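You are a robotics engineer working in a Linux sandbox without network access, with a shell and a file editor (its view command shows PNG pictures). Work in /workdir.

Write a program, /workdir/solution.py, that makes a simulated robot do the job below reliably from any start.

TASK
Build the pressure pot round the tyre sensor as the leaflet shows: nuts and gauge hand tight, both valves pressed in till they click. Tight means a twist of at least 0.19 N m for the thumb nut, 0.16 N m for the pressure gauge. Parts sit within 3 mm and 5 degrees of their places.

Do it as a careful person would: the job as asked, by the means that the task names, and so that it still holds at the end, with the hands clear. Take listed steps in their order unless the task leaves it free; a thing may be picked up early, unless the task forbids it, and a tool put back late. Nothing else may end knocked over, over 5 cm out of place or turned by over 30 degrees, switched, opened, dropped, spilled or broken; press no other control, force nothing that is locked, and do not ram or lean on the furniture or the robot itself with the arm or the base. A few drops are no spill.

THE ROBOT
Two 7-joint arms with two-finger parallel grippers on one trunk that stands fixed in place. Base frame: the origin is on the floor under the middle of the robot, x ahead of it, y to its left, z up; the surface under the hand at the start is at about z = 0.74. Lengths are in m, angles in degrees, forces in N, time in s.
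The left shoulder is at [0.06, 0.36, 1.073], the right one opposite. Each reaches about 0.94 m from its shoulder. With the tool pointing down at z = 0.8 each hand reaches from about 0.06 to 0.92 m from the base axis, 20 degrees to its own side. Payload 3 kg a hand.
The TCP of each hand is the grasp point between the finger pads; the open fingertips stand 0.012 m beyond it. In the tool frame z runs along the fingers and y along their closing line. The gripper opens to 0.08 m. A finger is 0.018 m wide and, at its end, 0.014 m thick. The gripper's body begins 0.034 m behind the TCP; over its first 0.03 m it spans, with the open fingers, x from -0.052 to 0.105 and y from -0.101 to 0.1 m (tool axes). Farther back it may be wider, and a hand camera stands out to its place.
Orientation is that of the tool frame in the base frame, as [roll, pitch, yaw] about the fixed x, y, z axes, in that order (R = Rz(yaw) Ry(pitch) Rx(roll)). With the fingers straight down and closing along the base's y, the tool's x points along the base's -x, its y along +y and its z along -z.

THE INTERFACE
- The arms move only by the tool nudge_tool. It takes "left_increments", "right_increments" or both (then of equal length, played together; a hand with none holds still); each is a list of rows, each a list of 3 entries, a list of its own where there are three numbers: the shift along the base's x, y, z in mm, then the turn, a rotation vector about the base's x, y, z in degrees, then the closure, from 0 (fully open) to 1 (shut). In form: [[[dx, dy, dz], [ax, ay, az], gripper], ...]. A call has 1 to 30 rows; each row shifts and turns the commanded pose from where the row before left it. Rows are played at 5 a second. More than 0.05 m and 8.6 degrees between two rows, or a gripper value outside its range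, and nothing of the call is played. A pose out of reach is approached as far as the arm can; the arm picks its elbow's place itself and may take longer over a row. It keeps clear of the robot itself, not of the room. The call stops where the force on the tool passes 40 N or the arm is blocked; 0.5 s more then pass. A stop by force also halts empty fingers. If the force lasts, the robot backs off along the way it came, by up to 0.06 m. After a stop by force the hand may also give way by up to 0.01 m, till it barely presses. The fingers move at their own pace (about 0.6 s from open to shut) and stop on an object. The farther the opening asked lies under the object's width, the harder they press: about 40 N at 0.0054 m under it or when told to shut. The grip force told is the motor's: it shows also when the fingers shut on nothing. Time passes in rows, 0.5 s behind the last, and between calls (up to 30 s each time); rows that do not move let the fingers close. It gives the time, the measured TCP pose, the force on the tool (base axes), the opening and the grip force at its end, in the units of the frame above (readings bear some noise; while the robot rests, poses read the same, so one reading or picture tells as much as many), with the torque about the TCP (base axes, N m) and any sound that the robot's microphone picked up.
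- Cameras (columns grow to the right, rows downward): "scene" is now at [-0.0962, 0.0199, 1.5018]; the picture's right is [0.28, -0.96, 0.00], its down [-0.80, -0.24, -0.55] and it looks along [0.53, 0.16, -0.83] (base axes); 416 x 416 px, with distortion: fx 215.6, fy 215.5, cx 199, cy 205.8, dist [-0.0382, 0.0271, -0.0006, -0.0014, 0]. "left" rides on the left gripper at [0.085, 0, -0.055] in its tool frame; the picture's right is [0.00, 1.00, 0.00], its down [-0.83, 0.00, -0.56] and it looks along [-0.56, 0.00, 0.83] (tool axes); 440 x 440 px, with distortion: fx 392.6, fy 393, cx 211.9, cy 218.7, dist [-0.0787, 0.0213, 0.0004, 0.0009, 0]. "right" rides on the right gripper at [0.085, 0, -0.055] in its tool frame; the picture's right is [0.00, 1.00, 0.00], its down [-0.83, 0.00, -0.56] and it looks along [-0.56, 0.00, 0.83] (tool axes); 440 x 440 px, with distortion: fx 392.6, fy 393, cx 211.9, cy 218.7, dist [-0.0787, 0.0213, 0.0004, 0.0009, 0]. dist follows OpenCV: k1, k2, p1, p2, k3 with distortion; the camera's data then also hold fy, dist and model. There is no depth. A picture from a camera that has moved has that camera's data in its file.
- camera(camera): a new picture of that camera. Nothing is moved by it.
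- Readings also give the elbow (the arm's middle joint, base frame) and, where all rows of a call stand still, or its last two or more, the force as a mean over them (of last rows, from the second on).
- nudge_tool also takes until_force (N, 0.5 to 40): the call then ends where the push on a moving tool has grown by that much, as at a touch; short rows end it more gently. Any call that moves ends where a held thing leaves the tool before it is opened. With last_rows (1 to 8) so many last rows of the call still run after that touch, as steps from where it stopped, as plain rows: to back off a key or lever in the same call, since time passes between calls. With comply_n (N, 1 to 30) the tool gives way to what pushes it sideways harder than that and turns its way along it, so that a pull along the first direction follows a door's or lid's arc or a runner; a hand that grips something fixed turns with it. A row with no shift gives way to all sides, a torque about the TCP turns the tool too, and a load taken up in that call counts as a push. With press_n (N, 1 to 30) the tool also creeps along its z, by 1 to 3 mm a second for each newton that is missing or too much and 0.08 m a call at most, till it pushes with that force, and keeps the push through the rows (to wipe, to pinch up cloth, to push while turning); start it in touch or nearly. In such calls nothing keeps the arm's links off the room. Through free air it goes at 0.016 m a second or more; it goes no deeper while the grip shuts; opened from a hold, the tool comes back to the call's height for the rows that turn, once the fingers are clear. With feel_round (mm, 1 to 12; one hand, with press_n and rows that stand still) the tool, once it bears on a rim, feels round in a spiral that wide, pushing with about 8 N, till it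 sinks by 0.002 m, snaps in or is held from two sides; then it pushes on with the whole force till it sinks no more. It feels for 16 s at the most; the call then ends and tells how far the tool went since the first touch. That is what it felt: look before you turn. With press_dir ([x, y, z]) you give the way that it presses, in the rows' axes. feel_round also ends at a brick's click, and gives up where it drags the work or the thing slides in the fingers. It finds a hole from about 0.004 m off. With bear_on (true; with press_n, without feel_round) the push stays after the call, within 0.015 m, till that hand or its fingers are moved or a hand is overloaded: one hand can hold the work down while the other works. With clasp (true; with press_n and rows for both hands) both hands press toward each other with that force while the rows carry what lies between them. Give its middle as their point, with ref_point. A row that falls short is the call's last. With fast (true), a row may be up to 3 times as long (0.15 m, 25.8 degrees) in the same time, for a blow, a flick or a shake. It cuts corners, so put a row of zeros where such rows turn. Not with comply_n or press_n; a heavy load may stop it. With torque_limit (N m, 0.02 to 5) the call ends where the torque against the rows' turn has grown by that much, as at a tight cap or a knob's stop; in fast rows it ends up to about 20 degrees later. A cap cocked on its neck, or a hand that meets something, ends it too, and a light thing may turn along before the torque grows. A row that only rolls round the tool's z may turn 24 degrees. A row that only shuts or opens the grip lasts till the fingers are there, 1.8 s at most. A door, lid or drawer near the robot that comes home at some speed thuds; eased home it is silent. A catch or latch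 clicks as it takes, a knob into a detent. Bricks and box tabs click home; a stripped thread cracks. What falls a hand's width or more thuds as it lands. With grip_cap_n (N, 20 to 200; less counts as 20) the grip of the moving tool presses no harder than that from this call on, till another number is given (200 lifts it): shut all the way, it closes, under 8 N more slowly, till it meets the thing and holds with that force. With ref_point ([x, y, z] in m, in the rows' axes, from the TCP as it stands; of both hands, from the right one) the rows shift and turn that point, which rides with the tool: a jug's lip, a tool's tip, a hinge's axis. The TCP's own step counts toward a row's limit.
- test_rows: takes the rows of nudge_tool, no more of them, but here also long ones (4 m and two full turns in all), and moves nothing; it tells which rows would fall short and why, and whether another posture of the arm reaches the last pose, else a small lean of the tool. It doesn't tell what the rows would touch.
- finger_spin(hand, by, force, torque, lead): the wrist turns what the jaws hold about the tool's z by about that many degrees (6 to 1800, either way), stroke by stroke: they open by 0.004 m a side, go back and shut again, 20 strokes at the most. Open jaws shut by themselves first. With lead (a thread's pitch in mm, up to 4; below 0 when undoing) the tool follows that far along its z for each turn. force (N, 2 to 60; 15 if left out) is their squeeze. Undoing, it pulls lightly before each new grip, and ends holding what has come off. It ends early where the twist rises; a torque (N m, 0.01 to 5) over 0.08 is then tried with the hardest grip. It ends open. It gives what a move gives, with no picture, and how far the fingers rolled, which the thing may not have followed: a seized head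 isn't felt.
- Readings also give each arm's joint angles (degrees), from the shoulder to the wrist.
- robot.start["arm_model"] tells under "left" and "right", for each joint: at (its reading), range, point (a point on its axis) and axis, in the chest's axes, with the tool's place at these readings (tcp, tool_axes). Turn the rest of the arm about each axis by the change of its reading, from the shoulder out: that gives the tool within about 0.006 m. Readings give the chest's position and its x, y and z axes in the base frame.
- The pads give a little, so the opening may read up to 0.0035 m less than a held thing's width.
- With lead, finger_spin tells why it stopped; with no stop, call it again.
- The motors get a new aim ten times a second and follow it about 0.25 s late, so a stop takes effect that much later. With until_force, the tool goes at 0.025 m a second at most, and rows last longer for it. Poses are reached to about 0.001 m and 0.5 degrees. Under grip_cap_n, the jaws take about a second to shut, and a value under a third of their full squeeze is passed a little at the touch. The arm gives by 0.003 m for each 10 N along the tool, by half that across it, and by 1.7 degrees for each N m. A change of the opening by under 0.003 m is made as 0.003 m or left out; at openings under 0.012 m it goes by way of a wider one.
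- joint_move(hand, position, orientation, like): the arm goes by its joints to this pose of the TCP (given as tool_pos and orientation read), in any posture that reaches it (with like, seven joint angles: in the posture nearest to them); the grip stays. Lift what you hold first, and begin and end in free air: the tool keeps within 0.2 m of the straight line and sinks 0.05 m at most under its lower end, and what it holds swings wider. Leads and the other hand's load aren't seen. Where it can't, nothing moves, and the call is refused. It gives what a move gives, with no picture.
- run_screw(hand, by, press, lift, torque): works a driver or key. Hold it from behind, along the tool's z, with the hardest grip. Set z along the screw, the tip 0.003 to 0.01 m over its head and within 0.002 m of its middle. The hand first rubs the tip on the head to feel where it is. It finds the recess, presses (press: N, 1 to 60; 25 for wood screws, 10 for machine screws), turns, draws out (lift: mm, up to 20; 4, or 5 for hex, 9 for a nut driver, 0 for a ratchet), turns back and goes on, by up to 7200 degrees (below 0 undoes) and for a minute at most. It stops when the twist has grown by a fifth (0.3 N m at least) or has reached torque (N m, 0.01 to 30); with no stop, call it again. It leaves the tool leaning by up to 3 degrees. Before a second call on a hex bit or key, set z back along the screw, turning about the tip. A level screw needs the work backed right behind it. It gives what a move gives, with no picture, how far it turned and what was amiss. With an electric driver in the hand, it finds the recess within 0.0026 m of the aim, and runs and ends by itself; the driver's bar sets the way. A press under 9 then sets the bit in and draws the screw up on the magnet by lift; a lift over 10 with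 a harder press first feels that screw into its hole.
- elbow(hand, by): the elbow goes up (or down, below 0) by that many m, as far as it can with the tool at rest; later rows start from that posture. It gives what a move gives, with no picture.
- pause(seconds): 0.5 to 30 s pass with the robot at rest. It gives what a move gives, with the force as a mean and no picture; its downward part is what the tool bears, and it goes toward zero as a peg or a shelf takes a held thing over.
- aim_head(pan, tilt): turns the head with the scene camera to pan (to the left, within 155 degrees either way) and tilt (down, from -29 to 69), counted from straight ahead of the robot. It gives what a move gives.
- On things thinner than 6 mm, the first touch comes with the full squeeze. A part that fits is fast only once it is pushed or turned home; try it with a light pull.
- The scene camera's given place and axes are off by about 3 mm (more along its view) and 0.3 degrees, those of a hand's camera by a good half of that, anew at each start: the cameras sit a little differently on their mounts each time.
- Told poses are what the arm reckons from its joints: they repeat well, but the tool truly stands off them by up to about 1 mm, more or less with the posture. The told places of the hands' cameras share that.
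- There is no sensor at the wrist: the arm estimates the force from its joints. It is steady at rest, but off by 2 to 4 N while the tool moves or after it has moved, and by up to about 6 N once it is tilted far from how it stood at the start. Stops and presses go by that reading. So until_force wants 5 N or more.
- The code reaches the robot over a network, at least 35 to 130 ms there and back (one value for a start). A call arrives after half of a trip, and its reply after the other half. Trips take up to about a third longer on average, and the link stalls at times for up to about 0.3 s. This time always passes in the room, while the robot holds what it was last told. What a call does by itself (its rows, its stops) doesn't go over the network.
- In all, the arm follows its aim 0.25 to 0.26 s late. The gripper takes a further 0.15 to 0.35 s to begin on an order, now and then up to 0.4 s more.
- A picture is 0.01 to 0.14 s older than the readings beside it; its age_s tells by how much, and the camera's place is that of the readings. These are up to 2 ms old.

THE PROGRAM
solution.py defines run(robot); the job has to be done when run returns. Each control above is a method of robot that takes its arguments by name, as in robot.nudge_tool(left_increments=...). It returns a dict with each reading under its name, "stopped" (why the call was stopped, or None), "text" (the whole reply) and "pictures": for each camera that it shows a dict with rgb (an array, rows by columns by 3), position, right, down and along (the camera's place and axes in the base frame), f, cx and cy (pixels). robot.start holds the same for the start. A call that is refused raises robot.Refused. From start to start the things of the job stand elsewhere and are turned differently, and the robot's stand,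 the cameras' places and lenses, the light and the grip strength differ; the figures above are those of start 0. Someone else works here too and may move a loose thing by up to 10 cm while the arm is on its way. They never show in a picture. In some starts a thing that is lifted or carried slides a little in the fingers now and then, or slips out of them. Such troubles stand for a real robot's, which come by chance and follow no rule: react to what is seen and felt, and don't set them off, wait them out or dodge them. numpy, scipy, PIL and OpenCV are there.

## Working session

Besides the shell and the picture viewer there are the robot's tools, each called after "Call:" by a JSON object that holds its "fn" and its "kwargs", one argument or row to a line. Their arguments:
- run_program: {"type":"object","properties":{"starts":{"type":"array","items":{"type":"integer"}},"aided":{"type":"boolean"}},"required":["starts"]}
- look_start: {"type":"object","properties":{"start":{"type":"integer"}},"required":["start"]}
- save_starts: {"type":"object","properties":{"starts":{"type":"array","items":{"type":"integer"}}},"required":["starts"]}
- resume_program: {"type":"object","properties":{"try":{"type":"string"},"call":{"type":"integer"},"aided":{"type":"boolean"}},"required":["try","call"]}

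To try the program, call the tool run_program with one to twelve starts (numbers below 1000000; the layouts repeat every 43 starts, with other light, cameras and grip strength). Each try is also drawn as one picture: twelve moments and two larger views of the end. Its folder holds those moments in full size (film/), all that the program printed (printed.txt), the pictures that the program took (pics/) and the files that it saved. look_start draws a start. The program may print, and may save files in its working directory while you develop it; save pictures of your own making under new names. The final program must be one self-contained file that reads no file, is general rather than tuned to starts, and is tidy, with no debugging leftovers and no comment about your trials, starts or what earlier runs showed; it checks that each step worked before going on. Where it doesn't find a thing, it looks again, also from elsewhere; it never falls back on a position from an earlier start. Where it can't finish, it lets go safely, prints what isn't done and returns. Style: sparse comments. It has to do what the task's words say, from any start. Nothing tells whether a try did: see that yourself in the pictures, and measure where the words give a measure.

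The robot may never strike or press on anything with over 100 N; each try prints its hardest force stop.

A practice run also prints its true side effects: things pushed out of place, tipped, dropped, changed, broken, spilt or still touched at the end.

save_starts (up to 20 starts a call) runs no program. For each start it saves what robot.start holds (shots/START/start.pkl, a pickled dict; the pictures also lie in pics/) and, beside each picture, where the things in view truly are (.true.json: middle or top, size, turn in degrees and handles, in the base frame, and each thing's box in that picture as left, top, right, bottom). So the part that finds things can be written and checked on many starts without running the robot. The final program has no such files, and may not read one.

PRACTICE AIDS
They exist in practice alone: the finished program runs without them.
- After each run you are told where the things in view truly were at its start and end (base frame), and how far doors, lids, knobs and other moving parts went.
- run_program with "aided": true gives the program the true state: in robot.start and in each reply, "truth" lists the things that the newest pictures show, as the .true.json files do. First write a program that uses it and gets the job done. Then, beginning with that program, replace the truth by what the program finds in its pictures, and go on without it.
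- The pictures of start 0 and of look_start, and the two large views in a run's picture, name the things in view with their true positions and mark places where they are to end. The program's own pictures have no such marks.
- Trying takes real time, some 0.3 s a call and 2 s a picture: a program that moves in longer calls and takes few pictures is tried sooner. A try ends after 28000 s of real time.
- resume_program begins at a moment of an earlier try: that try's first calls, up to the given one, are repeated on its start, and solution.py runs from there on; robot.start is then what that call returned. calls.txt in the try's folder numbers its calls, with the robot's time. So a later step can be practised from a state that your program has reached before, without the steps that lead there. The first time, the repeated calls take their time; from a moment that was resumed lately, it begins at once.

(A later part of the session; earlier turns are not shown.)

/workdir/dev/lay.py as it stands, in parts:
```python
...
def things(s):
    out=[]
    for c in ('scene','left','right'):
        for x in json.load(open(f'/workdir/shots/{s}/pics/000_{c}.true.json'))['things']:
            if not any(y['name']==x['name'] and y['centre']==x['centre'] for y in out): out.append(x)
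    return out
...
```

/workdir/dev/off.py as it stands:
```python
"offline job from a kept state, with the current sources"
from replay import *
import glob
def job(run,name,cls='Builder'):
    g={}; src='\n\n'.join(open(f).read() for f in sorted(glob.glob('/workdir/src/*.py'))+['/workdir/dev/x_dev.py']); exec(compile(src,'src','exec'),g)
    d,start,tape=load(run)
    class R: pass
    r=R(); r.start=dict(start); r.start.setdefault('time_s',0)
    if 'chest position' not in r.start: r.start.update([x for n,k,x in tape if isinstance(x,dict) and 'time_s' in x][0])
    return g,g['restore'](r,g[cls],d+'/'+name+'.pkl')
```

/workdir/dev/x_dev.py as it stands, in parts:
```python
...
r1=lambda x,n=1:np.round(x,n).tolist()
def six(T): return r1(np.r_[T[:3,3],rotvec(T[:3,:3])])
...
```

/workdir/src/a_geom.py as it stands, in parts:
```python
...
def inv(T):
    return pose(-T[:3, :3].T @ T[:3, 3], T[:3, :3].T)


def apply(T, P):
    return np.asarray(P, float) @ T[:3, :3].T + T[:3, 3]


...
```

```bash
cd /workdir; cat src/c_vision.py src/d_detect.py
```

```text
class View:
    """A picture with its camera; a hand's view also knows where the tool and the fingers were."""

    def __init__(self, picture, arm=None):
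        u, _, vt = np.linalg.svd(np.array([picture["right"], picture["down"], picture["along"]], float).T)
        self.told = pose(1000 * np.array(picture["position"], float), u @ vt)
        self.camera = self.told
        self.focal = np.array([picture["f"], picture.get("fy", picture["f"])], float)
        self.centre = np.array([picture["cx"], picture["cy"]], float)
        self.dist = np.array(picture.get("dist", np.zeros(5)), float)
        self.rgb = np.asarray(picture["rgb"], np.float32)
        self.size = np.array(self.rgb.shape[1::-1])
        self.arm, self.covers, self.shades = arm, [], None
        if arm:
            self.tool, self.opening = self.told @ inv(MOUNT), arm.opening
            self.camera, self.covers = self.tool @ arm.mount, [(fingers(self.opening), self.tool)]
        r, g, b = cv2.split(cv2.GaussianBlur(self.rgb, (0, 0), 0.7) / np.median(self.rgb, axis=(0, 1)).clip(1)
                            * np.median(self.rgb[..., 1]))
        tones = cv2.merge([(r + g + b) / 3, 1.5 * (r - g), 1.5 * (b - g)])
        self.slopes = [cv2.Scharr(tones, cv2.CV_32F, k, 1 - k) / 32 for k in (1, 0)]
        self.light = cv2.GaussianBlur(tones[..., 0], (0, 0), 2)
        self.grain = float(np.median(np.linalg.norm(self.slopes[0], axis=-1)))

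    @property
    def eye(self):
        return self.camera[:3, 3]

    def from_tool(self):
        """The same view with the tool's frame for the world."""
        view = copy.copy(self)
        view.camera, view.covers = self.arm.mount, [(fingers(self.opening), np.eye(4))]
        return view

    def project(self, P):
        q = (np.asarray(P, float) - self.eye) @ self.camera[:3, :3]
        depth = np.maximum(q[..., 2], 1.0)
        x, y = np.clip(q[..., 0] / depth, -2, 2), np.clip(q[..., 1] / depth, -2, 2)
        k1, k2, p1, p2, k3 = self.dist
        r = x * x + y * y
        return self.centre + self.focal * np.stack(
            [x * k + 2 * p1 * x * y + p2 * (r + 2 * x * x), y * k + p1 * (r + 2 * y * y) + 2 * p2 * x * y], -1)

    def rays(self, uv):
        K = np.array([[self.focal[0], 0, self.centre[0]], [0, self.focal[1], self.centre[1]], [0, 0, 1]])
        xy = cv2.undistortPoints(np.asarray(uv, float).reshape(-1, 1, 2), K, self.dist)[:, 0]
        return unit(np.c_[xy, np.ones(len(xy))] @ self.camera[:3, :3].T)

    def on_level(self, uv, z):
        d = self.rays(uv)
        return self.eye + d * ((z - self.eye[2]) / np.minimum(d[:, 2], -1e-3))[:, None]

    def inside(self, uv, margin=3):
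        return ((uv > margin) & (uv < self.size - 1 - margin)).all(-1)

    def edge_strength(self, uv, normal):
        """Contrast across the given normals at these pixels, against the picture's grain."""
        u, v = (np.ascontiguousarray(uv[..., k], np.float32) for k in (0, 1))
        gx, gy = (cv2.remap(s, u, v, cv2.INTER_CUBIC) for s in self.slopes)
        nx, ny = normal[..., 0, None], normal[..., 1, None]
        across = np.linalg.norm(gx * nx + gy * ny, axis=-1)
        along = np.linalg.norm(gy * nx - gx * ny, axis=-1)
        return np.maximum(across - 0.7 * along, 0)


class Trace:
    """The visible edges of a posed shape in one view, and the picture's edges along their normals."""

    def __init__(self, view, shape, T, reach, covers=(), spacing=3.0):
        step = spacing * np.linalg.norm(T[:3, 3] - view.eye) / view.focal[0]
        P, D = [], []
        for piece in shape:
            at = T @ piece.at
            p, d = piece.lines(apply(inv(at), view.eye), step)
            P.append(apply(at, p))
            D.append(d @ at[:3, :3].T)
        P, D = np.vstack(P), np.vstack(D)
        keep = view.inside(view.project(P))
        P, D = P[keep], D[keep]
        keep = ~(hidden(P, view.eye, [(shape, T), *covers], -0.15) | hidden(P, view.eye, view.covers, 0.7))
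        P, D = P[keep], D[keep]
        uv = view.project(P)
        jac = np.stack([(view.project(P + 0.1 * e) - uv) / 0.1 for e in (X, Y, Z)], -1)
        tangent = unit(np.einsum("nij,nj->ni", jac, D))
        self.view, self.P, self.uv = view, P, uv
        self.normal = np.c_[-tangent[:, 1], tangent[:, 0]]
        self.pull = np.einsum("ni,nij->nj", self.normal, jac)
        self.light = view.light[uv[:, 1].astype(int), uv[:, 0].astype(int)]
        self.offsets = np.arange(-reach, reach + 0.1, 0.5)
        if not len(P):
            self.profile = np.zeros((0, len(self.offsets)))
            return
        at = uv[:, None] + self.normal[:, None] * self.offsets[:, None]
        normal = np.broadcast_to(self.normal[:, None], at.shape)
        self.profile = sum(view.edge_strength(at + k * tangent[:, None], normal) for k in (-1, 0, 1)) / 3

    def peaks(self):
        e = self.profile
        left, mid, right = e[:, :-2], e[:, 1:-1], e[:, 2:]
        top = (mid >= left) & (mid > right)
        place = self.offsets[1:-1] + 0.25 * np.clip((left - right) / np.minimum(left - 2 * mid + right, -1e-9), -1, 1)
        soft = 2 * self.view.grain + 0.015 * self.light[:, None]
        return place, top * mid ** 2 / (mid ** 2 + soft ** 2)

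    def match(self, shift, width):
        """For each edge point, the likely offset of its edge in the picture and how sure that is."""
        place, weight = self.peaks()
        w = weight * np.exp(-0.5 * ((place - shift[:, None]) / width) ** 2)
        total = w.sum(1)
        return (w * place).sum(1) / (total + 1e-9), total / (total + 0.25)

    def support(self, width):
        place, weight = self.peaks()
        return (weight * np.exp(-0.5 * (place / width) ** 2)).max(1, initial=0)

    def about(self, centre):
        return np.c_[self.pull, np.radians(np.cross(self.P - centre, self.pull))]


def moved(T, x):
    return pose(T[:3, 3] + x[:3], turn(x[3:]) @ T[:3, :3])


def fit(views, shape, T, spread, widths=(3.0, 1.5, 0.8), covers=(), spacing=3.0):
    """Pull a shape onto the edges in the views. spread: how far each shift and turn may be off."""
    prior = np.diag(1 / np.square(np.asarray(spread, float) + 1e-4))
    start = T
    for width in widths:
        traces = [Trace(v, shape, T, 2.5 * width + 2, covers, spacing) for v in views]
        jac = [t.about(T[:3, 3]) for t in traces]
        off = np.r_[T[:3, 3] - start[:3, 3], rotvec(T[:3, :3] @ start[:3, :3].T)]
        x = np.zeros(6)
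        for _ in range(4):
            H, g = prior.copy(), -prior @ off
            for t, J in zip(traces, jac):
                target, sure = t.match(J @ x, width)
                Jw = J.T * sure / (2 * width) ** 2
                H += Jw @ J
                g += Jw @ target
            x = np.linalg.solve(H, g)
        T = moved(T, x)
    return T, support(views, shape, T, covers, spacing)


def support(views, shape, T, covers=(), spacing=3.0, width=0.8):
    """The share of the shape's visible edges that the views bear out."""
    s = np.concatenate([Trace(v, shape, T, 2 * width + 1.5, covers, spacing).support(width) for v in views])
    return float(s.sum() / (len(s) + 3))


def find_mount(view):
    """Where the camera really sits on its hand, from the outline of the open finger pads."""
    bare = copy.copy(view)
    bare.camera, bare.covers = MOUNT, []
    T, share = max((fit([bare], pad_outlines(view.opening), pose(depth * MOUNT[:3, 2]), [2, 2, 2, 0.1, 0.1, 0.1],
                        (8, 5, 3, 1.5, 0.8, 0.8), spacing=2) for depth in (0, -4, 4)), key=lambda found: found[1])
    return inv(T) @ MOUNT, share
COLOURS = ("grey", "red", "brass", "blue", "teal", "black")


def ramp(x, low, high):
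    return np.clip((x - low) / (high - low), 0, 1)


def tints(view):
    """Red and blue against green at each pixel; shadows hardly change them."""
    logs = np.log(cv2.GaussianBlur(view.rgb, (0, 0), 0.9) + 2)
    return logs[..., [0, 2]] - logs[..., 1:2]


def board_tint(view, board):
    uv = np.mgrid[4:view.size[0]:6, 4:view.size[1]:6].reshape(2, -1).T
    uv = uv[(abs(apply(inv(board), view.on_level(uv, BOARD_Z))[:, :2]) < [150, 385]).all(1)]
    seen = tints(view)[uv[:, 1], uv[:, 0]]
    tint = np.median(seen[seen[:, 1] <= np.median(seen[:, 1])], 0)
    for _ in range(4):
        tint = np.median(seen[np.linalg.norm(seen - tint, axis=1) < 0.06], 0)
    return tint


def colours(view):
    """How far each pixel has each of the parts' colours."""
    if view.shades is None:
        r, b = np.moveaxis(tints(view) - view.arm.tint, -1, 0)
        red, blue = ramp(r + 0.3 * np.minimum(b, 0), 0.25, 0.5), ramp(b - r, 0.4, 0.5)
        teal = ramp(-r - 0.37 * b, 0.03, 0.07) * ramp(b, -0.1, -0.03) * (1 - ramp(b, 0.16, 0.24))
        brass = ramp(-b - 1.5 * np.maximum(r, 0) - 4 / (view.light + 1), 0.02, 0.17)
        grey = ramp(b, 0.03, 0.13) * (1 - red) * (1 - blue) * (1 - teal)
        light = cv2.GaussianBlur(view.rgb.mean(-1), (0, 0), 0.9) + 2
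        dark = ramp(np.log(cv2.morphologyEx(light, cv2.MORPH_CLOSE, np.ones((91, 91), np.uint8)) / light), 0.45, 0.9)
        black = np.maximum(grey, dark * (1 - red) * (1 - brass) * (1 - blue) * ramp(b - r, -0.45, -0.15))
        view.shades = np.stack([grey, red, brass, blue, teal, black], -1).astype(np.float32)
    return view.shades


def paint(view, bodies, size, origin=0.0, scale=1.0):
    """An image of the bodies that holds the number of each one's colour, counted from one."""
    image = np.zeros(size[::-1], np.uint8)

    def fill(canvas, P, value):
        hull = cv2.convexHull(((view.project(P) - origin) * scale * 16).clip(-1e6, 1e6).astype(np.int32))
        return cv2.fillConvexPoly(canvas, hull, value, cv2.LINE_8, 4)

    pieces = [(piece, T @ piece.at) for shape, T in bodies for piece in shape if piece.colour]
    for piece, at in sorted(pieces, key=lambda item: apply(item[1], item[0].corners)[:, 2].mean()):
        corners = apply(at, piece.corners)
        corners = corners[(corners - view.eye) @ view.camera[:3, 2] > 5]
        if len(corners) < 3:
            continue
        solid = fill(np.zeros_like(image), corners, 1)
        if piece.mouths:
            near, far = (fill(np.zeros_like(image), apply(at, mouth), 1) for mouth in piece.mouths)
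            solid &= ~(near & far)
        image[solid > 0] = COLOURS.index(piece.colour) + 1
    return image


def unexplained(view, bodies):
    """The pixels that neither the fingers nor these bodies take up."""
    taken = paint(view, [*view.covers, *bodies], tuple(view.size))
    return (cv2.dilate(taken, np.ones((5, 5), np.uint8)) == 0).astype(np.float32)


class Window:
    """The colours round a place in one view, for laying a shape's silhouette over them."""

    def __init__(self, view, kind, centre, free, slack=0.0):
        self.view, self.kind = view, kind
        density = view.focal[0] / np.linalg.norm(centre - view.eye)
        radius = 1.2 * RADII[kind] + 9
        self.scale = min(2.0, 50 / (radius * density))
        self.half, self.slack = int(radius * density * self.scale), int(slack * density * self.scale)
        self.rim = cv2.getStructuringElement(cv2.MORPH_ELLIPSE, (2 * int(6 * density * self.scale) + 1,) * 2)
        self.middle = view.project(centre)
        reach = self.half + self.slack
        grid = (self.middle + np.moveaxis(np.mgrid[-reach:reach + 1, -reach:reach + 1][::-1], 0, -1) / self.scale).astype(np.float32)
        self.free = cv2.remap(free, grid, None, cv2.INTER_LINEAR)
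        own = sorted({COLOURS.index(piece.colour) for piece in SHAPES[kind] if piece.colour})
        self.shades = {k + 1: cv2.remap(colours(view)[..., k], grid, None, cv2.INTER_LINEAR) * self.free for k in own}
        self.stray = np.max(list(self.shades.values()), 0)

    def scores(self, T):
        """The overlap of silhouette and colours for each shift within the slack."""
        image = paint(self.view, [(SHAPES[self.kind], T)], (2 * self.half + 1,) * 2, self.middle - self.half / self.scale, self.scale)
        body = (image > 0).astype(np.float32)

        def total(picture, mask):
            return cv2.matchTemplate(picture, mask.astype(np.float32), cv2.TM_CCORR)

        right = sum(total(shade, image == k) for k, shade in self.shades.items())
        return right / (0.4 * total(self.free, body) + 0.6 * body.sum() + total(self.stray, cv2.dilate(body, self.rim) - body) + 1)

    def best(self, T):
        scores = self.scores(T)
        row, column = np.unravel_index(scores.argmax(), scores.shape)
        centre = apply(T, MIDDLES[self.kind])
        there = self.view.on_level(self.view.project(centre) + (np.array([column, row]) - self.slack) / self.scale, centre[2])[0]
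        return float(scores.max()), shifted(T, there - centre)


def directions(n):
    k = np.arange(n) + 0.5
    z = 1 - 2 * k / n
    return [np.sqrt(1 - h * h) * heading(137.508 * a) + h * Z for a, h in zip(k, z)]


MIDDLES = {kind: Z * (shell(shape, 5)[:, 2].max() / 2 if kind != "base" else DISC_TOP) for kind, shape in SHAPES.items()}
RADII = {kind: np.linalg.norm(shell(shape, 5) - MIDDLES[kind], axis=1).max() for kind, shape in SHAPES.items()}
TUMBLES = [np.eye(3), turn(X, 180)] + [swing(Z, d) for d in directions(170)]
ATTITUDES = {kind: [np.eye(3)] for kind in SHAPES} | {kind: TUMBLES for kind in ("safety valve", "filler valve", "nut")} | {
    kind: [turn(Z, a) for a in range(0, period, 6)] for kind, period in (("base", 360), ("sensor", 360), ("lid", 120))}
# How each kind shows from above: its main colour in a ring of these radii, this high over the board.
SIGNS = {"base": ("blue", 55, 78, 16), "seal": ("red", 48, 57, 10), "tube": ("teal", 48, 55, 54), "lid": ("grey", 0, 57, 14),
         "gauge": ("grey", 0, 25, 42), "sensor": ("black", 0, 22, 10), "safety valve": ("red", 0, 11, 8),
         "filler valve": ("brass", 0, 11, 8), "nut": ("black", 0, 12, 8), "washer": ("grey", 3, 9, 10)}
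TILTS = {"safety valve": 12, "filler valve": 12, "nut": 12, "sensor": 10, "gauge": 2, "seal": 0.6, "washer": 1, "lid": 1}
LIFTS = {"seal": 8, "lid": 8, "washer": 8, "gauge": 3}
SHINY = ("lid", "washer", "gauge")


def resting(kind, R, place, world):
    """The pose of a thing that lies at this place in this attitude."""
    corners = (np.vstack([apply(piece.at, piece.corners) for piece in SHAPES[kind]]) - MIDDLES[kind]) @ R.T + [*place[:2], 0]
    ground = BOARD_Z if kind == "base" else world.ground(corners)
    height = (ground - corners[:, 2]).max()
    height = max(height, BOARD_Z - corners[:, 2].min() + LIFTS[kind]) if kind in LIFTS else height
    return pose(np.array([*place[:2], height]) - R @ MIDDLES[kind], R)


def spots(kind, views, frees, world, count):
    """The likeliest places for a kind of thing on and round the board."""
    colour, inner, outer, level = SIGNS[kind]
    grid = apply(world.board, np.moveaxis(np.mgrid[-280:320:2.0, -600:600:2.0, level:level + 1], 0, -1)[:, :, 0])
    total, weight = np.zeros((2, *grid.shape[:2]), np.float32)
    for view, free in zip(views, frees):
        uv = view.project(grid).astype(np.float32)
        central = np.exp(-np.square((uv - view.centre) / view.focal).sum(-1) * 12)
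        total += cv2.remap(colours(view)[..., COLOURS.index(colour)] * free, uv, None, cv2.INTER_LINEAR) * central
        weight += cv2.remap(np.ones_like(free), uv, None, cv2.INTER_LINEAR) * central
    reach = int(0.65 * outer + 3)
    r = 2 * np.hypot(*np.mgrid[-reach:reach + 1, -reach:reach + 1])
    ring, beyond = (r >= inner) & (r <= outer), (r > 1.1 * outer + 2) & (r <= 2 * reach)
    vote = cv2.filter2D(total / (weight + 1e-4), -1, ring / ring.sum() - 0.7 * beyond / beyond.sum())
    peaks = np.argwhere((vote == ndimage.maximum_filter(vote, int(outer) + 3)) & (vote > 0.12))
    return [grid[i, j] for i, j in sorted(peaks, key=lambda peak: -vote[tuple(peak)])[:count]]


def guess(kind, view, free, place, world, slack):
    """The pose near this place whose silhouette suits the colours best, and its overlap."""
    window = Window(view, kind, apply(resting(kind, np.eye(3), place, world), MIDDLES[kind]), free, slack)
    return max((window.best(resting(kind, R, place, world)) for R in ATTITUDES[kind]), key=lambda found: found[0])


def overlaps(kind, T, views, frees):
    return [float(Window(v, kind, apply(T, MIDDLES[kind]), free).scores(T).max()) for v, free in zip(views, frees)]


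def centred(T, windows):
    """The pose shifted so that the silhouette lies on its colours in every window, and the mean overlap."""
    middle = MIDDLES[windows[0].kind]
    centre = apply(T, middle)
    H, g, scores = 0.02 * np.eye(3), 0.02 * centre, []
    for window in windows:
        score, there = window.best(T)
        ray = unit(apply(there, middle) - window.view.eye)
        across = (np.eye(3) - np.outer(ray, ray)) * score ** 2
        H, g = H + across, g + across @ window.view.eye
        scores.append(score)
    return shifted(T, np.linalg.solve(H, g) - centre), np.mean(scores)


def refit(kind, T, views, spread, covers=(), widths=(3.0, 1.5, 0.8)):
    """Fit a kind of thing to the edges, turning it about its middle."""
    middle = pose(MIDDLES[kind])
    found, share = fit(views, placed(SHAPES[kind], inv(middle)), T @ middle, spread, widths, covers, 2.0)
    return found @ inv(middle), share


def locate(kind, views, last, world, skip, slack):
    """The pose of a thing near its last one, with how well its colours and its edges bear it out."""
    frees = [unexplained(view, world.showing(skip)) for view in views]
    first = guess(kind, views[0], frees[0], apply(last, MIDDLES[kind]), world, slack)[1]
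    T = centred(first, [Window(view, kind, apply(first, MIDDLES[kind]), free, 12) for view, free in zip(views, frees)])[0]
    starts = [T]
    if kind in LIFTS:
        ray = first[:3, 3] - views[0].eye
        starts += [first, shifted(first, ray * (world.ground(first[:3, 3]) - first[2, 3]) / ray[2])]
    if ATTITUDES[kind] is TUMBLES:
        centre = apply(T, MIDDLES[kind])
        windows = [Window(view, kind, centre, free, 5) for view, free in zip(views, frees)]
        tries = sorted((centred(pose(centre - R @ MIDDLES[kind], R), windows) for R in TUMBLES), key=lambda t: -t[1])[:60]
        tries.sort(key=lambda t: -t[1] - 2 * support(views, SHAPES[kind], t[0], width=2.0))
        starts = [T for T, _ in tries[:6]] + [resting(kind, np.eye(3), centre, world)]
    tilt = TILTS.get(kind, 0.3)
    found = []
    for T in starts + [last]:
        T, share = refit(kind, T, views, [2, 2, 2, tilt, tilt, max(tilt, 4)], world.bodies(skip), (4, 3, 2, 1.2, 0.8))
        found.append((T, overlaps(kind, T, views, frees), share))
    T, colour, share = max(found, key=lambda fitted: np.mean(fitted[1]) + 2 * fitted[2])
    return T, max(colour) if kind in SHINY else np.mean(colour), share


def search(kind, views, world, skip=(), count=1):
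    """Poses of things of a kind that the views show and that are not accounted for yet."""
    frees = [unexplained(view, world.showing(skip)) for view in views]
    found = []
    for place in spots(kind, views, frees, world, 2 * count + 3):
        k = min(range(len(views)), key=lambda k: np.linalg.norm(views[k].project(place) - views[k].size * [0.5, 0.42]))
        found.append(guess(kind, views[k], frees[k], place, world, 8 + 0.3 * RADII[kind]))
    chosen = []
    for score, T in sorted(found, key=lambda item: -item[0]):
        if len(chosen) < count and all(gap(T[:3, 3], U[:3, 3]) > RADII[kind] for _, U in chosen):
            chosen.append((score, T))
    return chosen


def paleness(view):
    """High for the board and the paper, low for wood."""
    return tints(view) @ np.float32([-1, 1])


def rectangle(depth, width):
    return Block((-depth / 2, depth / 2), (-width / 2, width / 2), (0, 0)).outline(25)


def find_sheet(views, contrasts, outline, frame, ranges, steps):
    """The place and yaw at which an outline stands out best from its surroundings."""
    edge, along = outline
    for step in steps:
        pitches = (step, step, step / 5)
        places = np.stack(np.meshgrid(*[np.arange(a, b + 0.01, d) for (a, b), d in zip(ranges, pitches)]), -1).reshape(-1, 3)
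        turns = turn(np.outer(places[:, 2], Z)).transpose(0, 2, 1)
        bands = [apply(frame, edge + inset * np.cross(Z, along)) @ turns + places[:, None] * [1, 1, 0] for inset in (step + 2, -step - 2)]
        total, count = 0, 0
        for view, contrast in zip(views, contrasts):
            inner, outer = (ndimage.map_coordinates(contrast, np.moveaxis(view.project(band), -1, 0)[::-1], order=1, cval=np.nan)
                            for band in bands)
            total += np.nansum(np.tanh((inner - outer) / 0.1), 1)
            count += np.isfinite(inner - outer).sum(1)
        scores = total / np.maximum(count, len(edge) / 2)
        best = places[scores.argmax()]
        ranges = [(c - 1.5 * d, c + 1.5 * d) for c, d in zip(best, pitches)]
    return flat(best[0], best[1], 0, best[2]), float(scores.max())


def find_furniture(view):
    """The board and the leaflet in the head's picture, and how well the worse of them shows."""
    pale = paleness(view)
    board, board_score = find_sheet([view], [pale], rectangle(330, 800), pose(BOARD_Z * Z),
                                    [(350, 850), (-250, 400), (-14, 14)], (14, 5, 2))
    x, y, _ = board[:3, 3]
    face = pose(TABLE_Z * Z, turn(Y, -70)) @ pose((141, 0, 0))
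    leaflet, leaflet_score = find_sheet([view], [pale + 0.3 * np.log(view.light + 2)], rectangle(282, 420), face,
                                        [(x + 150, x + 380), (y - 200, y + 200), (-17, 17)], (14, 5, 2))
    return shifted(board, BOARD_Z * Z), shifted(leaflet, TABLE_Z * Z), min(board_score, leaflet_score)


def refine_board(views, board):
    ranges = [(c - d, c + d) for c, d in zip((*board[:2, 3], yaw_of(board[:3, 0])), (24, 24, 3))]
    contrasts = [np.where(unexplained(view, []) > 0, paleness(view), np.nan) for view in views]
    rough, _ = find_sheet(views, contrasts, rectangle(330, 800), pose(BOARD_Z * Z), ranges, (6, 2))
    return fit(views, BOARD, shifted(rough, BOARD_Z * Z), [3, 3, 0, 0, 0, 0.5], (3, 1.5), spacing=5)[0]


def find_brink(views, board):
    """The table's front edge, with the dark floor beyond it."""
    x, y, _ = apply(board, [-165, 0, 0])
    line = Wire([[0, 450, 0], [0, -450, 0]]).lines(None, 20)
    contrasts = [np.where(unexplained(view, []) > 0, 0.15 * np.log(view.light + 2), np.nan) for view in views]
    brink, score = find_sheet(views, contrasts, line, pose(TABLE_Z * Z), [(x - 150, x - 20), (y, y), (-10, 10)], (6, 2))
    return shifted(brink, TABLE_Z * Z) if score > 0.25 else flat(x - 130, y, TABLE_Z)
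```

```bash
cd /workdir/dev; cat ../runs/034_start95/printed.txt | head -20 | cut -c1-200; python3 - <<'E'
from off import *
import numpy as np
g,j=job('034_start95','k00_step'); globals().update(g)
w=j.world
print('board',six(w.board),'leaflet',six(w.leaflet))
for t in w.things: print(t.kind,six(t.T),r1(t.centre), r1(apply(inv(w.leaflet),t.centre)))
E
python3 - <<'E'
import sys; sys.path.insert(0,'/workdir/dev')
from lay import things
for t in things(9): print(t['name'],t['centre'],t['yaw'],t['tilt'])
E
```

```text
  43 measure base 0.81 0.76 [561.7, 132.4, 750.3, -0.1, 0.2, 0.3]
  43 STEP 0 safety valve
  57 measure safety valve 0.86 0.69 [766.2, 77.9, 745.9, 80.2, 23.8, -4.6]
  57 restage inf inf [766.2, 77.9, 745.9, 55.0, 70.1, -61.5]
safety valve: there is no way to grip the safety valve
  57 TROUBLE fetch < bring < stand_valve < fit_valve < see_through
  67 base 0.81 [-0.2, 0.2, 0.1, 0.0, -0.0, 0.0]
  80 measure safety valve 0.86 0.64 [766.4, 77.9, 746.1, 78.5, 30.4, -12.0]
  80 restage inf inf [766.4, 77.9, 746.1, 55.1, 70.4, -61.3]
safety valve: there is no way to grip the safety valve
  80 TROUBLE fetch < bring < stand_valve < fit_valve < see_through
  90 base 0.68 [0.1, -0.1, 0.3, -0.0, 0.0, -0.0]
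 102 measure safety valve 0.86 0.72 [766.2, 77.6, 746.1, 79.9, 23.7, -4.7]
 102 restage inf inf [766.2, 77.6, 746.1, 54.9, 69.8, -61.7]
safety valve: there is no way to grip the safety valve
 102 TROUBLE fetch < bring < stand_valve < fit_valve < see_through
 112 base 0.78 [0.1, 0.1, -0.4, 0.0, -0.0, 0.0]
 124 measure safety valve 0.87 0.69 [766.1, 77.9, 745.7, 78.5, 30.4, -12.1]
 124 restage inf inf [766.1, 77.9, 745.7, 55.2, 70.3, -61.3]
safety valve: there is no way to grip the safety valve
REPLAY OFF right [-282.6, 189.7, 31.8, -0.0, 0.0, -0.1]
REPLAY OFF left [-118.7, 213.5, -148.9, -0.0, 5.0, -0.0]
board [561.2, 131.7, 751.0, -0.0, 0.0, 0.1] leaflet [804.8, 89.2, 740.0, -0.0, 0.0, -6.9]
base [561.7, 132.4, 750.3, -0.1, 0.2, 0.3] [561.8, 132.5, 776.3] [-246.5, 13.9, 36.3]
seal [495.9, 461.6, 758.7, 0.0, 0.0, 0.0] [495.9, 461.6, 760.9] [-351.2, 332.8, 20.9]
seal [644.9, 461.9, 758.7, 0.0, 0.0, 0.0] [644.9, 461.9, 760.9] [-203.4, 350.9, 20.9]
tube [640.7, 317.9, 751.0, 0.0, 0.0, 0.0] [640.7, 317.9, 778.0] [-190.3, 207.4, 38.0]
lid [641.6, -56.1, 758.8, 0.0, 0.0, 0.0] [641.6, -56.1, 772.4] [-144.7, -163.8, 32.4]
gauge [657.0, -197.1, 754.0, 0.0, 0.0, 0.0] [657.0, -197.1, 773.9] [-112.6, -301.9, 33.9]
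sensor [514.6, 312.0, 750.9, 0.0, 0.0, 132.0] [514.6, 312.0, 763.3] [-314.8, 186.5, 23.3]
safety valve [765.2, 79.1, 745.3, 76.5, 16.0, 0.0] [768.9, 61.2, 749.1] [-32.4, -32.1, 9.1]
filler valve [431.0, -283.6, 747.8, -64.0, -16.2, 0.0] [425.7, -262.6, 757.4] [-334.3, -394.7, 17.4]
washer [526.3, -72.8, 759.0, 0.0, 0.0, 0.0] [526.3, -72.8, 760.5] [-257.1, -194.1, 20.5]
washer [526.6, -127.5, 759.0, 0.0, 0.0, 0.0] [526.6, -127.5, 760.5] [-250.3, -248.4, 20.5]
washer [525.9, -17.6, 759.0, 0.0, 0.0, 0.0] [525.9, -17.6, 760.5] [-264.1, -139.4, 20.5]
nut [446.3, -63.0, 755.7, -12.6, -37.5, 0.0] [442.0, -61.5, 761.2] [-342.2, -193.1, 21.2]
nut [418.9, 48.5, 757.6, -10.2, 50.0, 0.0] [424.3, 49.7, 762.1] [-373.0, -84.8, 22.1]
nut [408.1, 149.7, 753.4, 18.4, -3.6, 0.0] [407.6, 147.4, 760.1] [-401.3, 10.3, 20.1]
pot base [0.552, 0.133, 0.804] -90.0 0
sealed tyre sensor [0.503, 0.327, 0.764] 44.0 0
rubber seal [0.645, 0.463, 0.761] -90.0 0
pot tube [0.641, 0.318, 0.778] -90.0 0
rubber seal [0.495, 0.462, 0.761] -90.0 0
pot lid [0.65, -0.057, 0.773] -90.0 0
thumb nut [0.427, 0.051, 0.758] 109.0 0
thumb nut [0.405, 0.147, 0.758] -125.0 0
thumb nut [0.441, -0.061, 0.758] -19.0 0
pressure gauge [0.657, -0.197, 0.776] -90.0 0
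filler valve [0.426, -0.262, 0.76] -164.0 90
safety valve [0.77, 0.06, 0.749] -178.0 84
beige parts board [0.561, 0.133, 0.753] -90.0 0
pressure pot leaflet [0.891, 0.081, 0.873] -97.0 0
```

```bash
cd /workdir/dev; python3 pv.py 034_start95 50 55 60 65 2>&1 | tail -3; cat pv.py; cat ../src/a_geom.py | sed -n 1,235p
```

```text
"pv.py RUN t...: the hand pictures taken at these times -> v/m.jpg"
import sys,cv2
from replay import *
def pics(run):
    d,start,tape=load(run); t=start.get('time_s',0); out=[]
    for n,k,r in tape:
        if isinstance(r,str): continue
        t=r.get('time_s',t)
        if n=='camera': out.append((t,np.asarray(r['pictures'][k['camera']]['rgb'],np.uint8)))
    return out
if __name__=='__main__':
    P=pics(sys.argv[1]); L=[]; n=len(sys.argv)-2; c=1 if n==1 else 2 if n<=4 else 3; s={1:1100,2:720,3:500}[c]
    for a in sys.argv[2:]:
        t,im=min(P,key=lambda p:abs(p[0]-float(a))); im=cv2.resize(im[...,::-1],(s,s),interpolation=cv2.INTER_CUBIC); im=np.clip((im/255.)**.75*255,0,255).astype(np.uint8); cv2.putText(im,str(t),(5,18),0,.6,(0,255,255),2); L.append(im)
    while len(L)%c: L.append(L[0]*0)
    cv2.imwrite('/workdir/v/m.jpg',np.vstack([np.hstack(L[k:k+c]) for k in range(0,len(L),c)]))
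import contextlib
import copy
import itertools

import cv2
import numpy as np
from scipy import ndimage
from scipy.spatial.transform import Rotation

# Lengths are in mm, angles in degrees, poses are 4 x 4 matrices in the base frame.
X, Y, Z = np.eye(3)
TABLE_Z, BOARD_Z = 740.0, 751.0
DOWN = np.diag([-1.0, 1.0, -1.0])


def unit(v):
    v = np.asarray(v, float)
    return v / (np.linalg.norm(v, axis=-1, keepdims=True) + 1e-12)


def turn(axis, angle=1.0):
    return Rotation.from_rotvec(np.asarray(axis, float) * angle, degrees=True).as_matrix()


def rotvec(R):
    return Rotation.from_matrix(R).as_rotvec(degrees=True)


def pose(p=(0, 0, 0), R=np.eye(3)):
    T = np.eye(4)
    T[:3, :3], T[:3, 3] = R, p
    return T


def flat(x, y, z, yaw=0.0):
    return pose((x, y, z), turn(Z, yaw))


def inv(T):
    return pose(-T[:3, :3].T @ T[:3, 3], T[:3, :3].T)


def apply(T, P):
    return np.asarray(P, float) @ T[:3, :3].T + T[:3, 3]


def shifted(T, d):
    return pose(T[:3, 3] + d, T[:3, :3])


def yaw_of(v):
    return float(np.degrees(np.arctan2(v[1], v[0])))


def heading(yaw):
    return np.array([np.cos(np.radians(yaw)), np.sin(np.radians(yaw)), 0.0])


def wrap(a, period=360.0):
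    return (a + period / 2) % period - period / 2


def angle(a, b):
    return float(np.degrees(np.arccos(np.clip(unit(a) @ unit(b), -1, 1))))


def swing(a, b):
    """The smallest rotation that takes direction a to b."""
    axis = np.cross(unit(a), unit(b))
    if np.linalg.norm(axis) < 1e-9:
        axis = np.cross(a, X if abs(unit(a)[0]) < 0.9 else Y)
    return turn(unit(axis), angle(a, b))


def gap(a, b):
    return float(np.linalg.norm(np.asarray(a)[:2] - np.asarray(b)[:2]))


class Round:
    """A cylinder, bored or not, along the z of its own frame."""

    def __init__(self, r, z0, z1, bore=0.0, at=None, rims="tb", wall=True, holes="tb", arcs=None, colour="grey"):
        self.r, self.z0, self.z1, self.bore = r, z0, z1, bore
        self.at = np.eye(4) if at is None else at
        self.wall, self.arcs, self.colour, self.glass = wall, arcs, colour, colour in ("teal", None)
        ends = {"t": z1, "b": z0}
        self.circles = [(r, ends[e]) for e in rims] + [(bore, ends[e]) for e in holes if bore]
        ring = np.array([heading(a) for a in range(0, 360, 15)])
        self.corners = np.vstack([r * ring + z * Z for z in (z0, z1)])
        self.mouths = [bore * ring + z * Z for z in (z0, z1) if bore]

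    def lines(self, eye, step):
        P, D = [np.zeros((0, 3))], [np.zeros((0, 3))]
        for r, z in self.circles:
            a = np.linspace(0, 2 * np.pi, max(12, int(2 * np.pi * r / step)), endpoint=False)
            if self.arcs and r == self.r:
                a = a[self.arcs(np.degrees(a))]
            P.append(np.c_[r * np.cos(a), r * np.sin(a), np.full(len(a), z)])
            D.append(np.c_[-np.sin(a), np.cos(a), np.zeros(len(a))])
        far = np.hypot(eye[0], eye[1])
        if self.wall and far > self.r:
            n = max(1, int((self.z1 - self.z0) / step))
            z = self.z0 + (np.arange(n) + 0.5) * (self.z1 - self.z0) / n
            for side in (-1, 1):
                a = np.arctan2(eye[1], eye[0]) + side * np.arccos(self.r / far)
                P.append(np.c_[np.full(n, self.r * np.cos(a)), np.full(n, self.r * np.sin(a)), z])
                D.append(np.tile(Z, (n, 1)))
        return np.vstack(P), np.vstack(D)

    def hides(self, P, eye, margin):
        d = eye - P
        dz = np.where(abs(d[:, 2]) < 1e-6, 1e-6, d[:, 2])
        ta, tb = (self.z0 - margin - P[:, 2]) / dz, (self.z1 + margin - P[:, 2]) / dz
        lo, hi = np.maximum(np.minimum(ta, tb), 0), np.minimum(np.maximum(ta, tb), 1)
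        p, d = P[:, :2], d[:, :2]
        near = np.clip(-(p * d).sum(1) / ((d * d).sum(1) + 1e-9), lo, np.maximum(lo, hi))
        r_lo, r_hi, r_near = (np.linalg.norm(p + t[:, None] * d, axis=1) for t in (lo, hi, near))
        return (lo < hi) & (r_near < self.r + margin) & (np.maximum(r_lo, r_hi) > self.bore - margin)

    def distance(self, P):
        rho = np.hypot(P[..., 0], P[..., 1])
        dr = np.maximum(rho - self.r, self.bore - rho) if self.bore else rho - self.r
        dz = np.maximum(P[..., 2] - self.z1, self.z0 - P[..., 2])
        return np.hypot(np.maximum(dr, 0), np.maximum(dz, 0)) + np.minimum(np.maximum(dr, dz), 0)

    def shell(self, step):
        rings = [(self.r, z) for z in np.linspace(self.z0, self.z1, int((self.z1 - self.z0) / step) + 2)]
        rings += [(r, z) for r in np.arange(self.bore, self.r, step) for z in (self.z0, self.z1)]
        P = []
        for r, z in rings:
            a = np.linspace(0, 2 * np.pi, max(8, int(2 * np.pi * r / step)), endpoint=False)
            P.append(np.c_[r * np.cos(a), r * np.sin(a), np.full(len(a), z)])
        return np.vstack(P)


class Block:
    """A box whose upright edges may be rounded."""

    mouths = ()

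    def __init__(self, xs, ys, zs, corner=0.0, at=None, rims="tb", colour="grey"):
        self.lo, self.hi = np.array([xs, ys, zs], float).T
        self.at = np.eye(4) if at is None else at
        self.corner, self.rims, self.colour, self.glass = corner, rims, colour, colour is None
        ring = self.outline(corner / 2)[0] if corner else np.array([[x, y, 0] for x in xs for y in ys])
        self.corners = np.vstack([ring + z * Z for z in zs])

    def outline(self, step):
        c, (x0, y0, _), (x1, y1, _) = self.corner, self.lo, self.hi
        hubs = np.array([[x1 - c, y1 - c, 0], [x0 + c, y1 - c, 0], [x0 + c, y0 + c, 0], [x1 - c, y0 + c, 0]])
        P, D = [], []
        for k in range(4):
            n = int(c * np.pi / 2 / step)
            for a in 90 * k + (np.arange(n) + 0.5) * 90 / max(n, 1):
                P.append([hubs[k] + c * heading(a)])
                D.append([heading(a + 90)])
            side = hubs[(k + 1) % 4] - hubs[k]
            n = int(np.linalg.norm(side) / step)
            P.append(hubs[k] + c * heading(90 * k + 90) + np.outer((np.arange(n) + 0.5) / max(n, 1), side))
            D.append(np.tile(unit(side), (n, 1)))
        return np.vstack(P), np.vstack(D)

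    def lines(self, eye, step):
        if not self.rims:
            return np.zeros((0, 3)), np.zeros((0, 3))
        P, D = self.outline(step)
        ends = {"t": self.hi[2], "b": self.lo[2]}
        return np.vstack([P + ends[e] * Z for e in self.rims]), np.vstack([D] * len(self.rims))

    def hides(self, P, eye, margin):
        if self.corner:
            t = np.linspace(0, 1, 25) ** 2 * np.linalg.norm(self.hi - self.lo)
            return (self.distance(P[:, None] + unit(eye - P)[:, None] * t[:, None]) < margin).any(1)
        d = np.where(abs(eye - P) < 1e-6, 1e-6, eye - P)
        ta, tb = (self.lo - margin - P) / d, (self.hi + margin - P) / d
        return np.maximum(np.minimum(ta, tb).max(1), 0) < np.minimum(np.maximum(ta, tb).min(1), 1)

    def distance(self, P):
        q = abs(P - (self.lo + self.hi) / 2) - (self.hi - self.lo) / 2
        a, b = q[..., 0] + self.corner, q[..., 1] + self.corner
        dr = np.hypot(np.maximum(a, 0), np.maximum(b, 0)) + np.minimum(np.maximum(a, b), 0) - self.corner
        return np.hypot(np.maximum(dr, 0), np.maximum(q[..., 2], 0)) + np.minimum(np.maximum(dr, q[..., 2]), 0)

    def shell(self, step):
        axes = [np.linspace(a, b, max(2, int(np.ceil((b - a) / step)) + 1)) for a, b in zip(self.lo, self.hi)]
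        P = np.stack(np.meshgrid(*axes, indexing="ij"), -1).reshape(-1, 3)
        return P[((P == self.lo) | (P == self.hi)).any(1)]


class Wire:
    """Edges to be seen, with no body."""

    glass = True

    def __init__(self, points):
        self.points, self.at = np.array(points, float), np.eye(4)

    def lines(self, eye, step):
        P, D = [], []
        for a, b in zip(self.points, self.points[1:]):
            n = max(1, int(np.linalg.norm(b - a) / step))
            P.append(a + np.outer((np.arange(n) + 0.5) / n, b - a))
            D.append(np.tile(unit(b - a), (n, 1)))
        return np.vstack(P), np.vstack(D)


def hidden(P, eye, bodies, margin):
    """Which points the (shape, pose) pairs hide from the eye."""
    out = np.zeros(len(P), bool)
    for shape, T in bodies:
        for piece in shape:
            if not piece.glass:
                back = inv(T @ piece.at)
                out |= piece.hides(apply(back, P), apply(back, eye), margin)
    return out


def distance(P, bodies):
    out = np.full(np.shape(P)[:-1], 1e4)
    for shape, T in bodies:
        for piece in shape:
            out = np.minimum(out, piece.distance(apply(inv(T @ piece.at), P)))
    return out


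def shell(shape, step):
    return np.vstack([apply(piece.at, piece.shell(step)) for piece in shape])


def placed(shape, T):
    """The shape as it lies in a frame where its pose is T."""
    pieces = [copy.copy(piece) for piece in shape]
    for piece in pieces:
        piece.at = T @ piece.at
    return pieces
```

View /workdir/v/m.jpg

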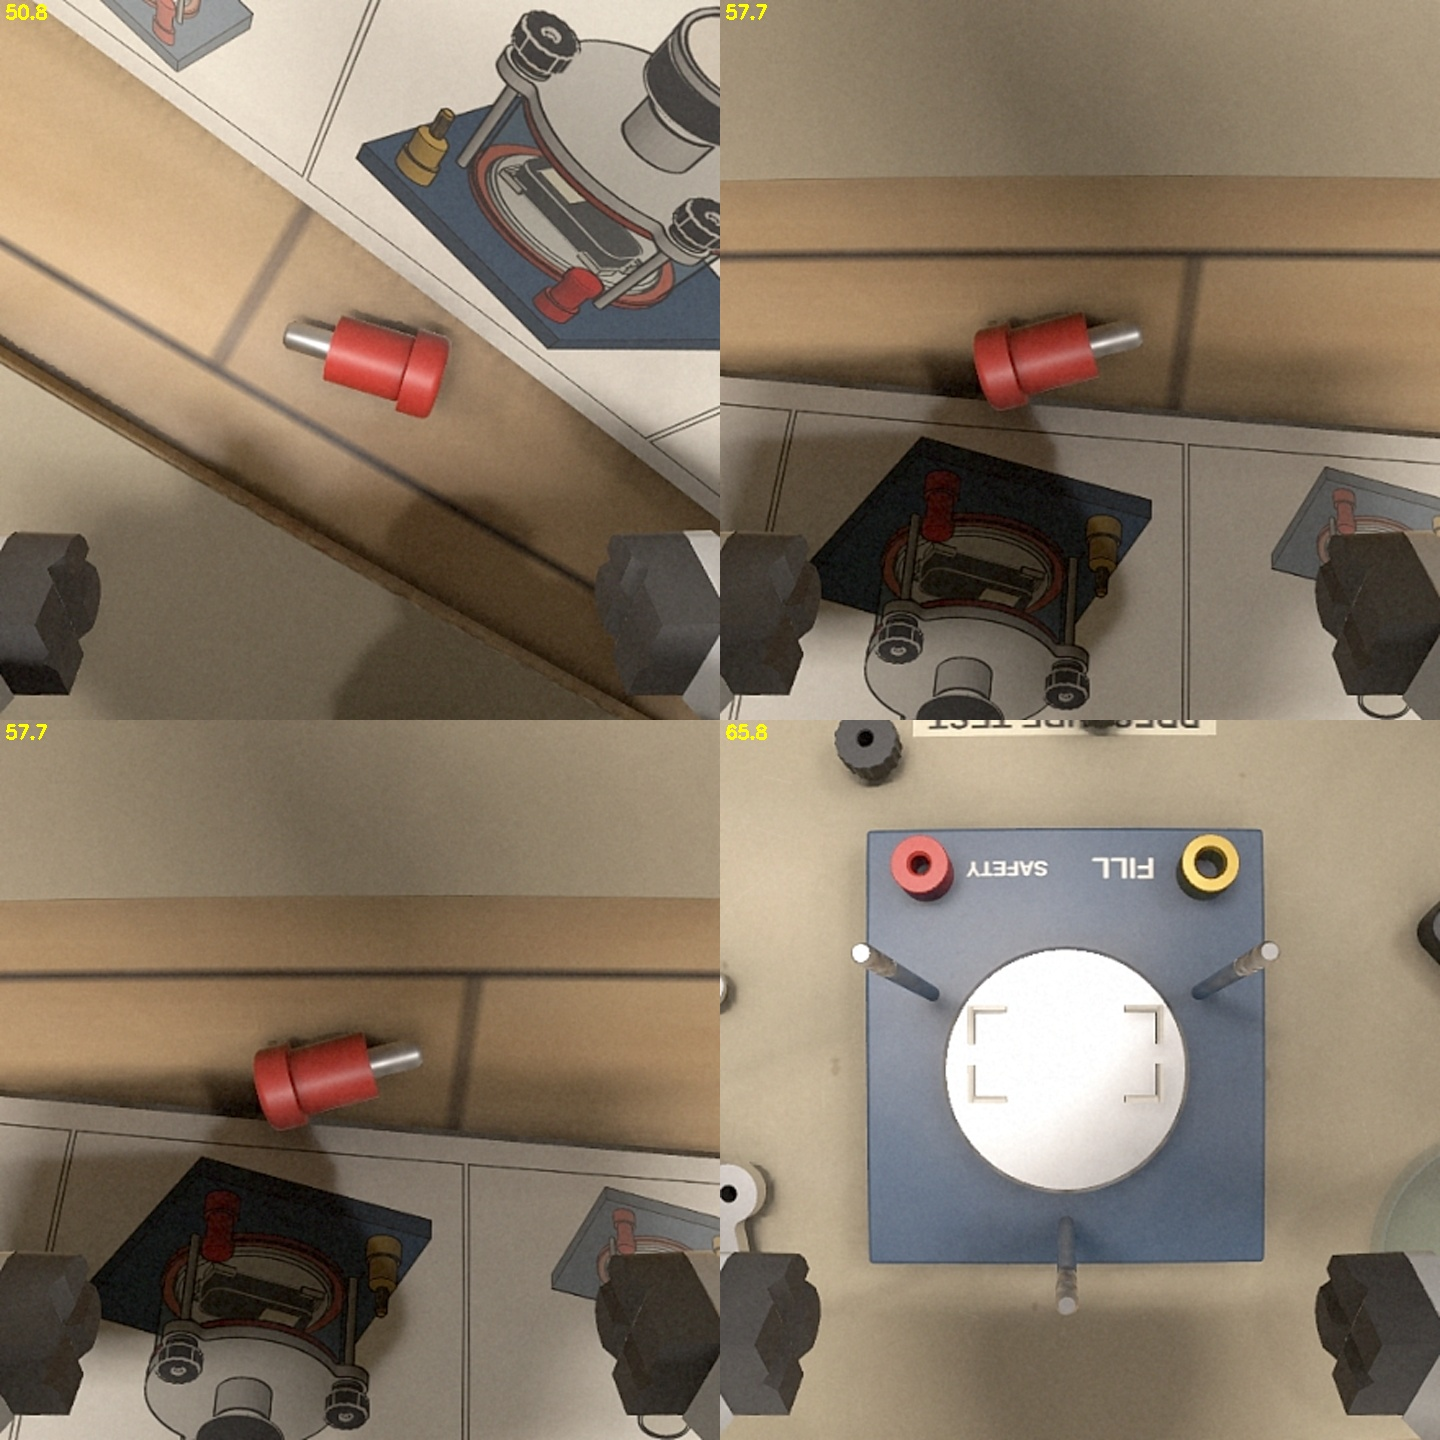

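```bash
cd /workdir/dev; python3 - <<'E'
import json,glob,numpy as np
from lay import things
for s in range(43):
    t=things(s); L=[x for x in t if 'leaflet' in x['name']]; B=[x for x in t if 'board' in x['name']]
    if s in (0,9): print(L)
    if not L: print(s,'no leaflet'); continue
    L=L[0]; a=np.radians(L['yaw']+90); R=np.array([[np.cos(a),-np.sin(a)],[np.sin(a),np.cos(a)]])
    near=[]
    for x in t:
        if x is L or 'board' in x['name']: continue
        p=R.T@(np.array(x['centre'][:2])-L['centre'][:2])*1000+[96.5,0]
        if p[0]>-110 and abs(p[1])<260: near.append((x['name'][:8],p.round().tolist(),round(x['centre'][2]*1000),x['tilt']))
    print(s,L['centre'][:2],L['yaw'],B and B[0]['centre'][:2],near)
E
```

```text
[]
0 no leaflet
1 no leaflet
2 [0.893, 0.134] -89.0 [0.594, 0.177] [('pot tube', [-105.0, 229.0], 778, 0), ('thumb nu', [-67.0, -33.0], 758, 0)]
3 no leaflet
4 no leaflet
5 no leaflet
6 no leaflet
7 no leaflet
8 no leaflet
[{'name': 'pressure pot leaflet', 'centre': [0.891, 0.081, 0.873], 'size': [0.42, 0.193, 0.265], 'yaw': -97.0, 'tilt': 0, 'foot_top_z': [0.74, 1.005], 'box': [180, 138, 258, 204]}]
9 [0.891, 0.081] -97.0 [0.561, 0.133] [('safety v', [-21.0, -36.0], 749, 84)]
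10 no leaflet
11 no leaflet
12 [0.92, 0.127] -93.0 [0.613, 0.142] [('thumb nu', [-60.0, -18.0], 758, 0)]
13 no leaflet
14 no leaflet
15 no leaflet
16 no leaflet
17 [0.941, 0.065] -95.0 [0.616, 0.054] [('thumb nu', [-98.0, -124.0], 758, 0)]
18 no leaflet
19 no leaflet
20 no leaflet
21 [0.753, 0.024] -90.0 [0.463, 0.047] [('pot tube', [-80.0, 209.0], 778, 0), ('pot lid', [-103.0, -166.0], 773, 0)]
22 [0.873, 0.164] -85.0 [0.565, 0.14] []
23 [0.869, -0.003] -93.0 [0.562, 0.022] []
24 no leaflet
25 no leaflet
26 no leaflet
27 no leaflet
28 [0.847, 0.127] -96.0 [0.495, 0.138] []
29 no leaflet
30 no leaflet
31 [0.811, 0.084] -93.0 [0.515, 0.09] [('pot tube', [-99.0, 104.0], 778, 0), ('pot lid', [-102.0, -195.0], 773, 0)]
32 [0.836, 0.123] -86.0 [0.496, 0.14] []
33 no leaflet
34 no leaflet
35 [0.893, 0.007] -83.0 [] []
36 no leaflet
37 [0.831, 0.16] -86.0 [0.519, 0.15] []
38 no leaflet
39 no leaflet
40 [0.842, 0.104] -89.0 [0.518, 0.107] [('thumb nu', [-87.0, 21.0], 758, 0)]
41 no leaflet
42 no leaflet
```

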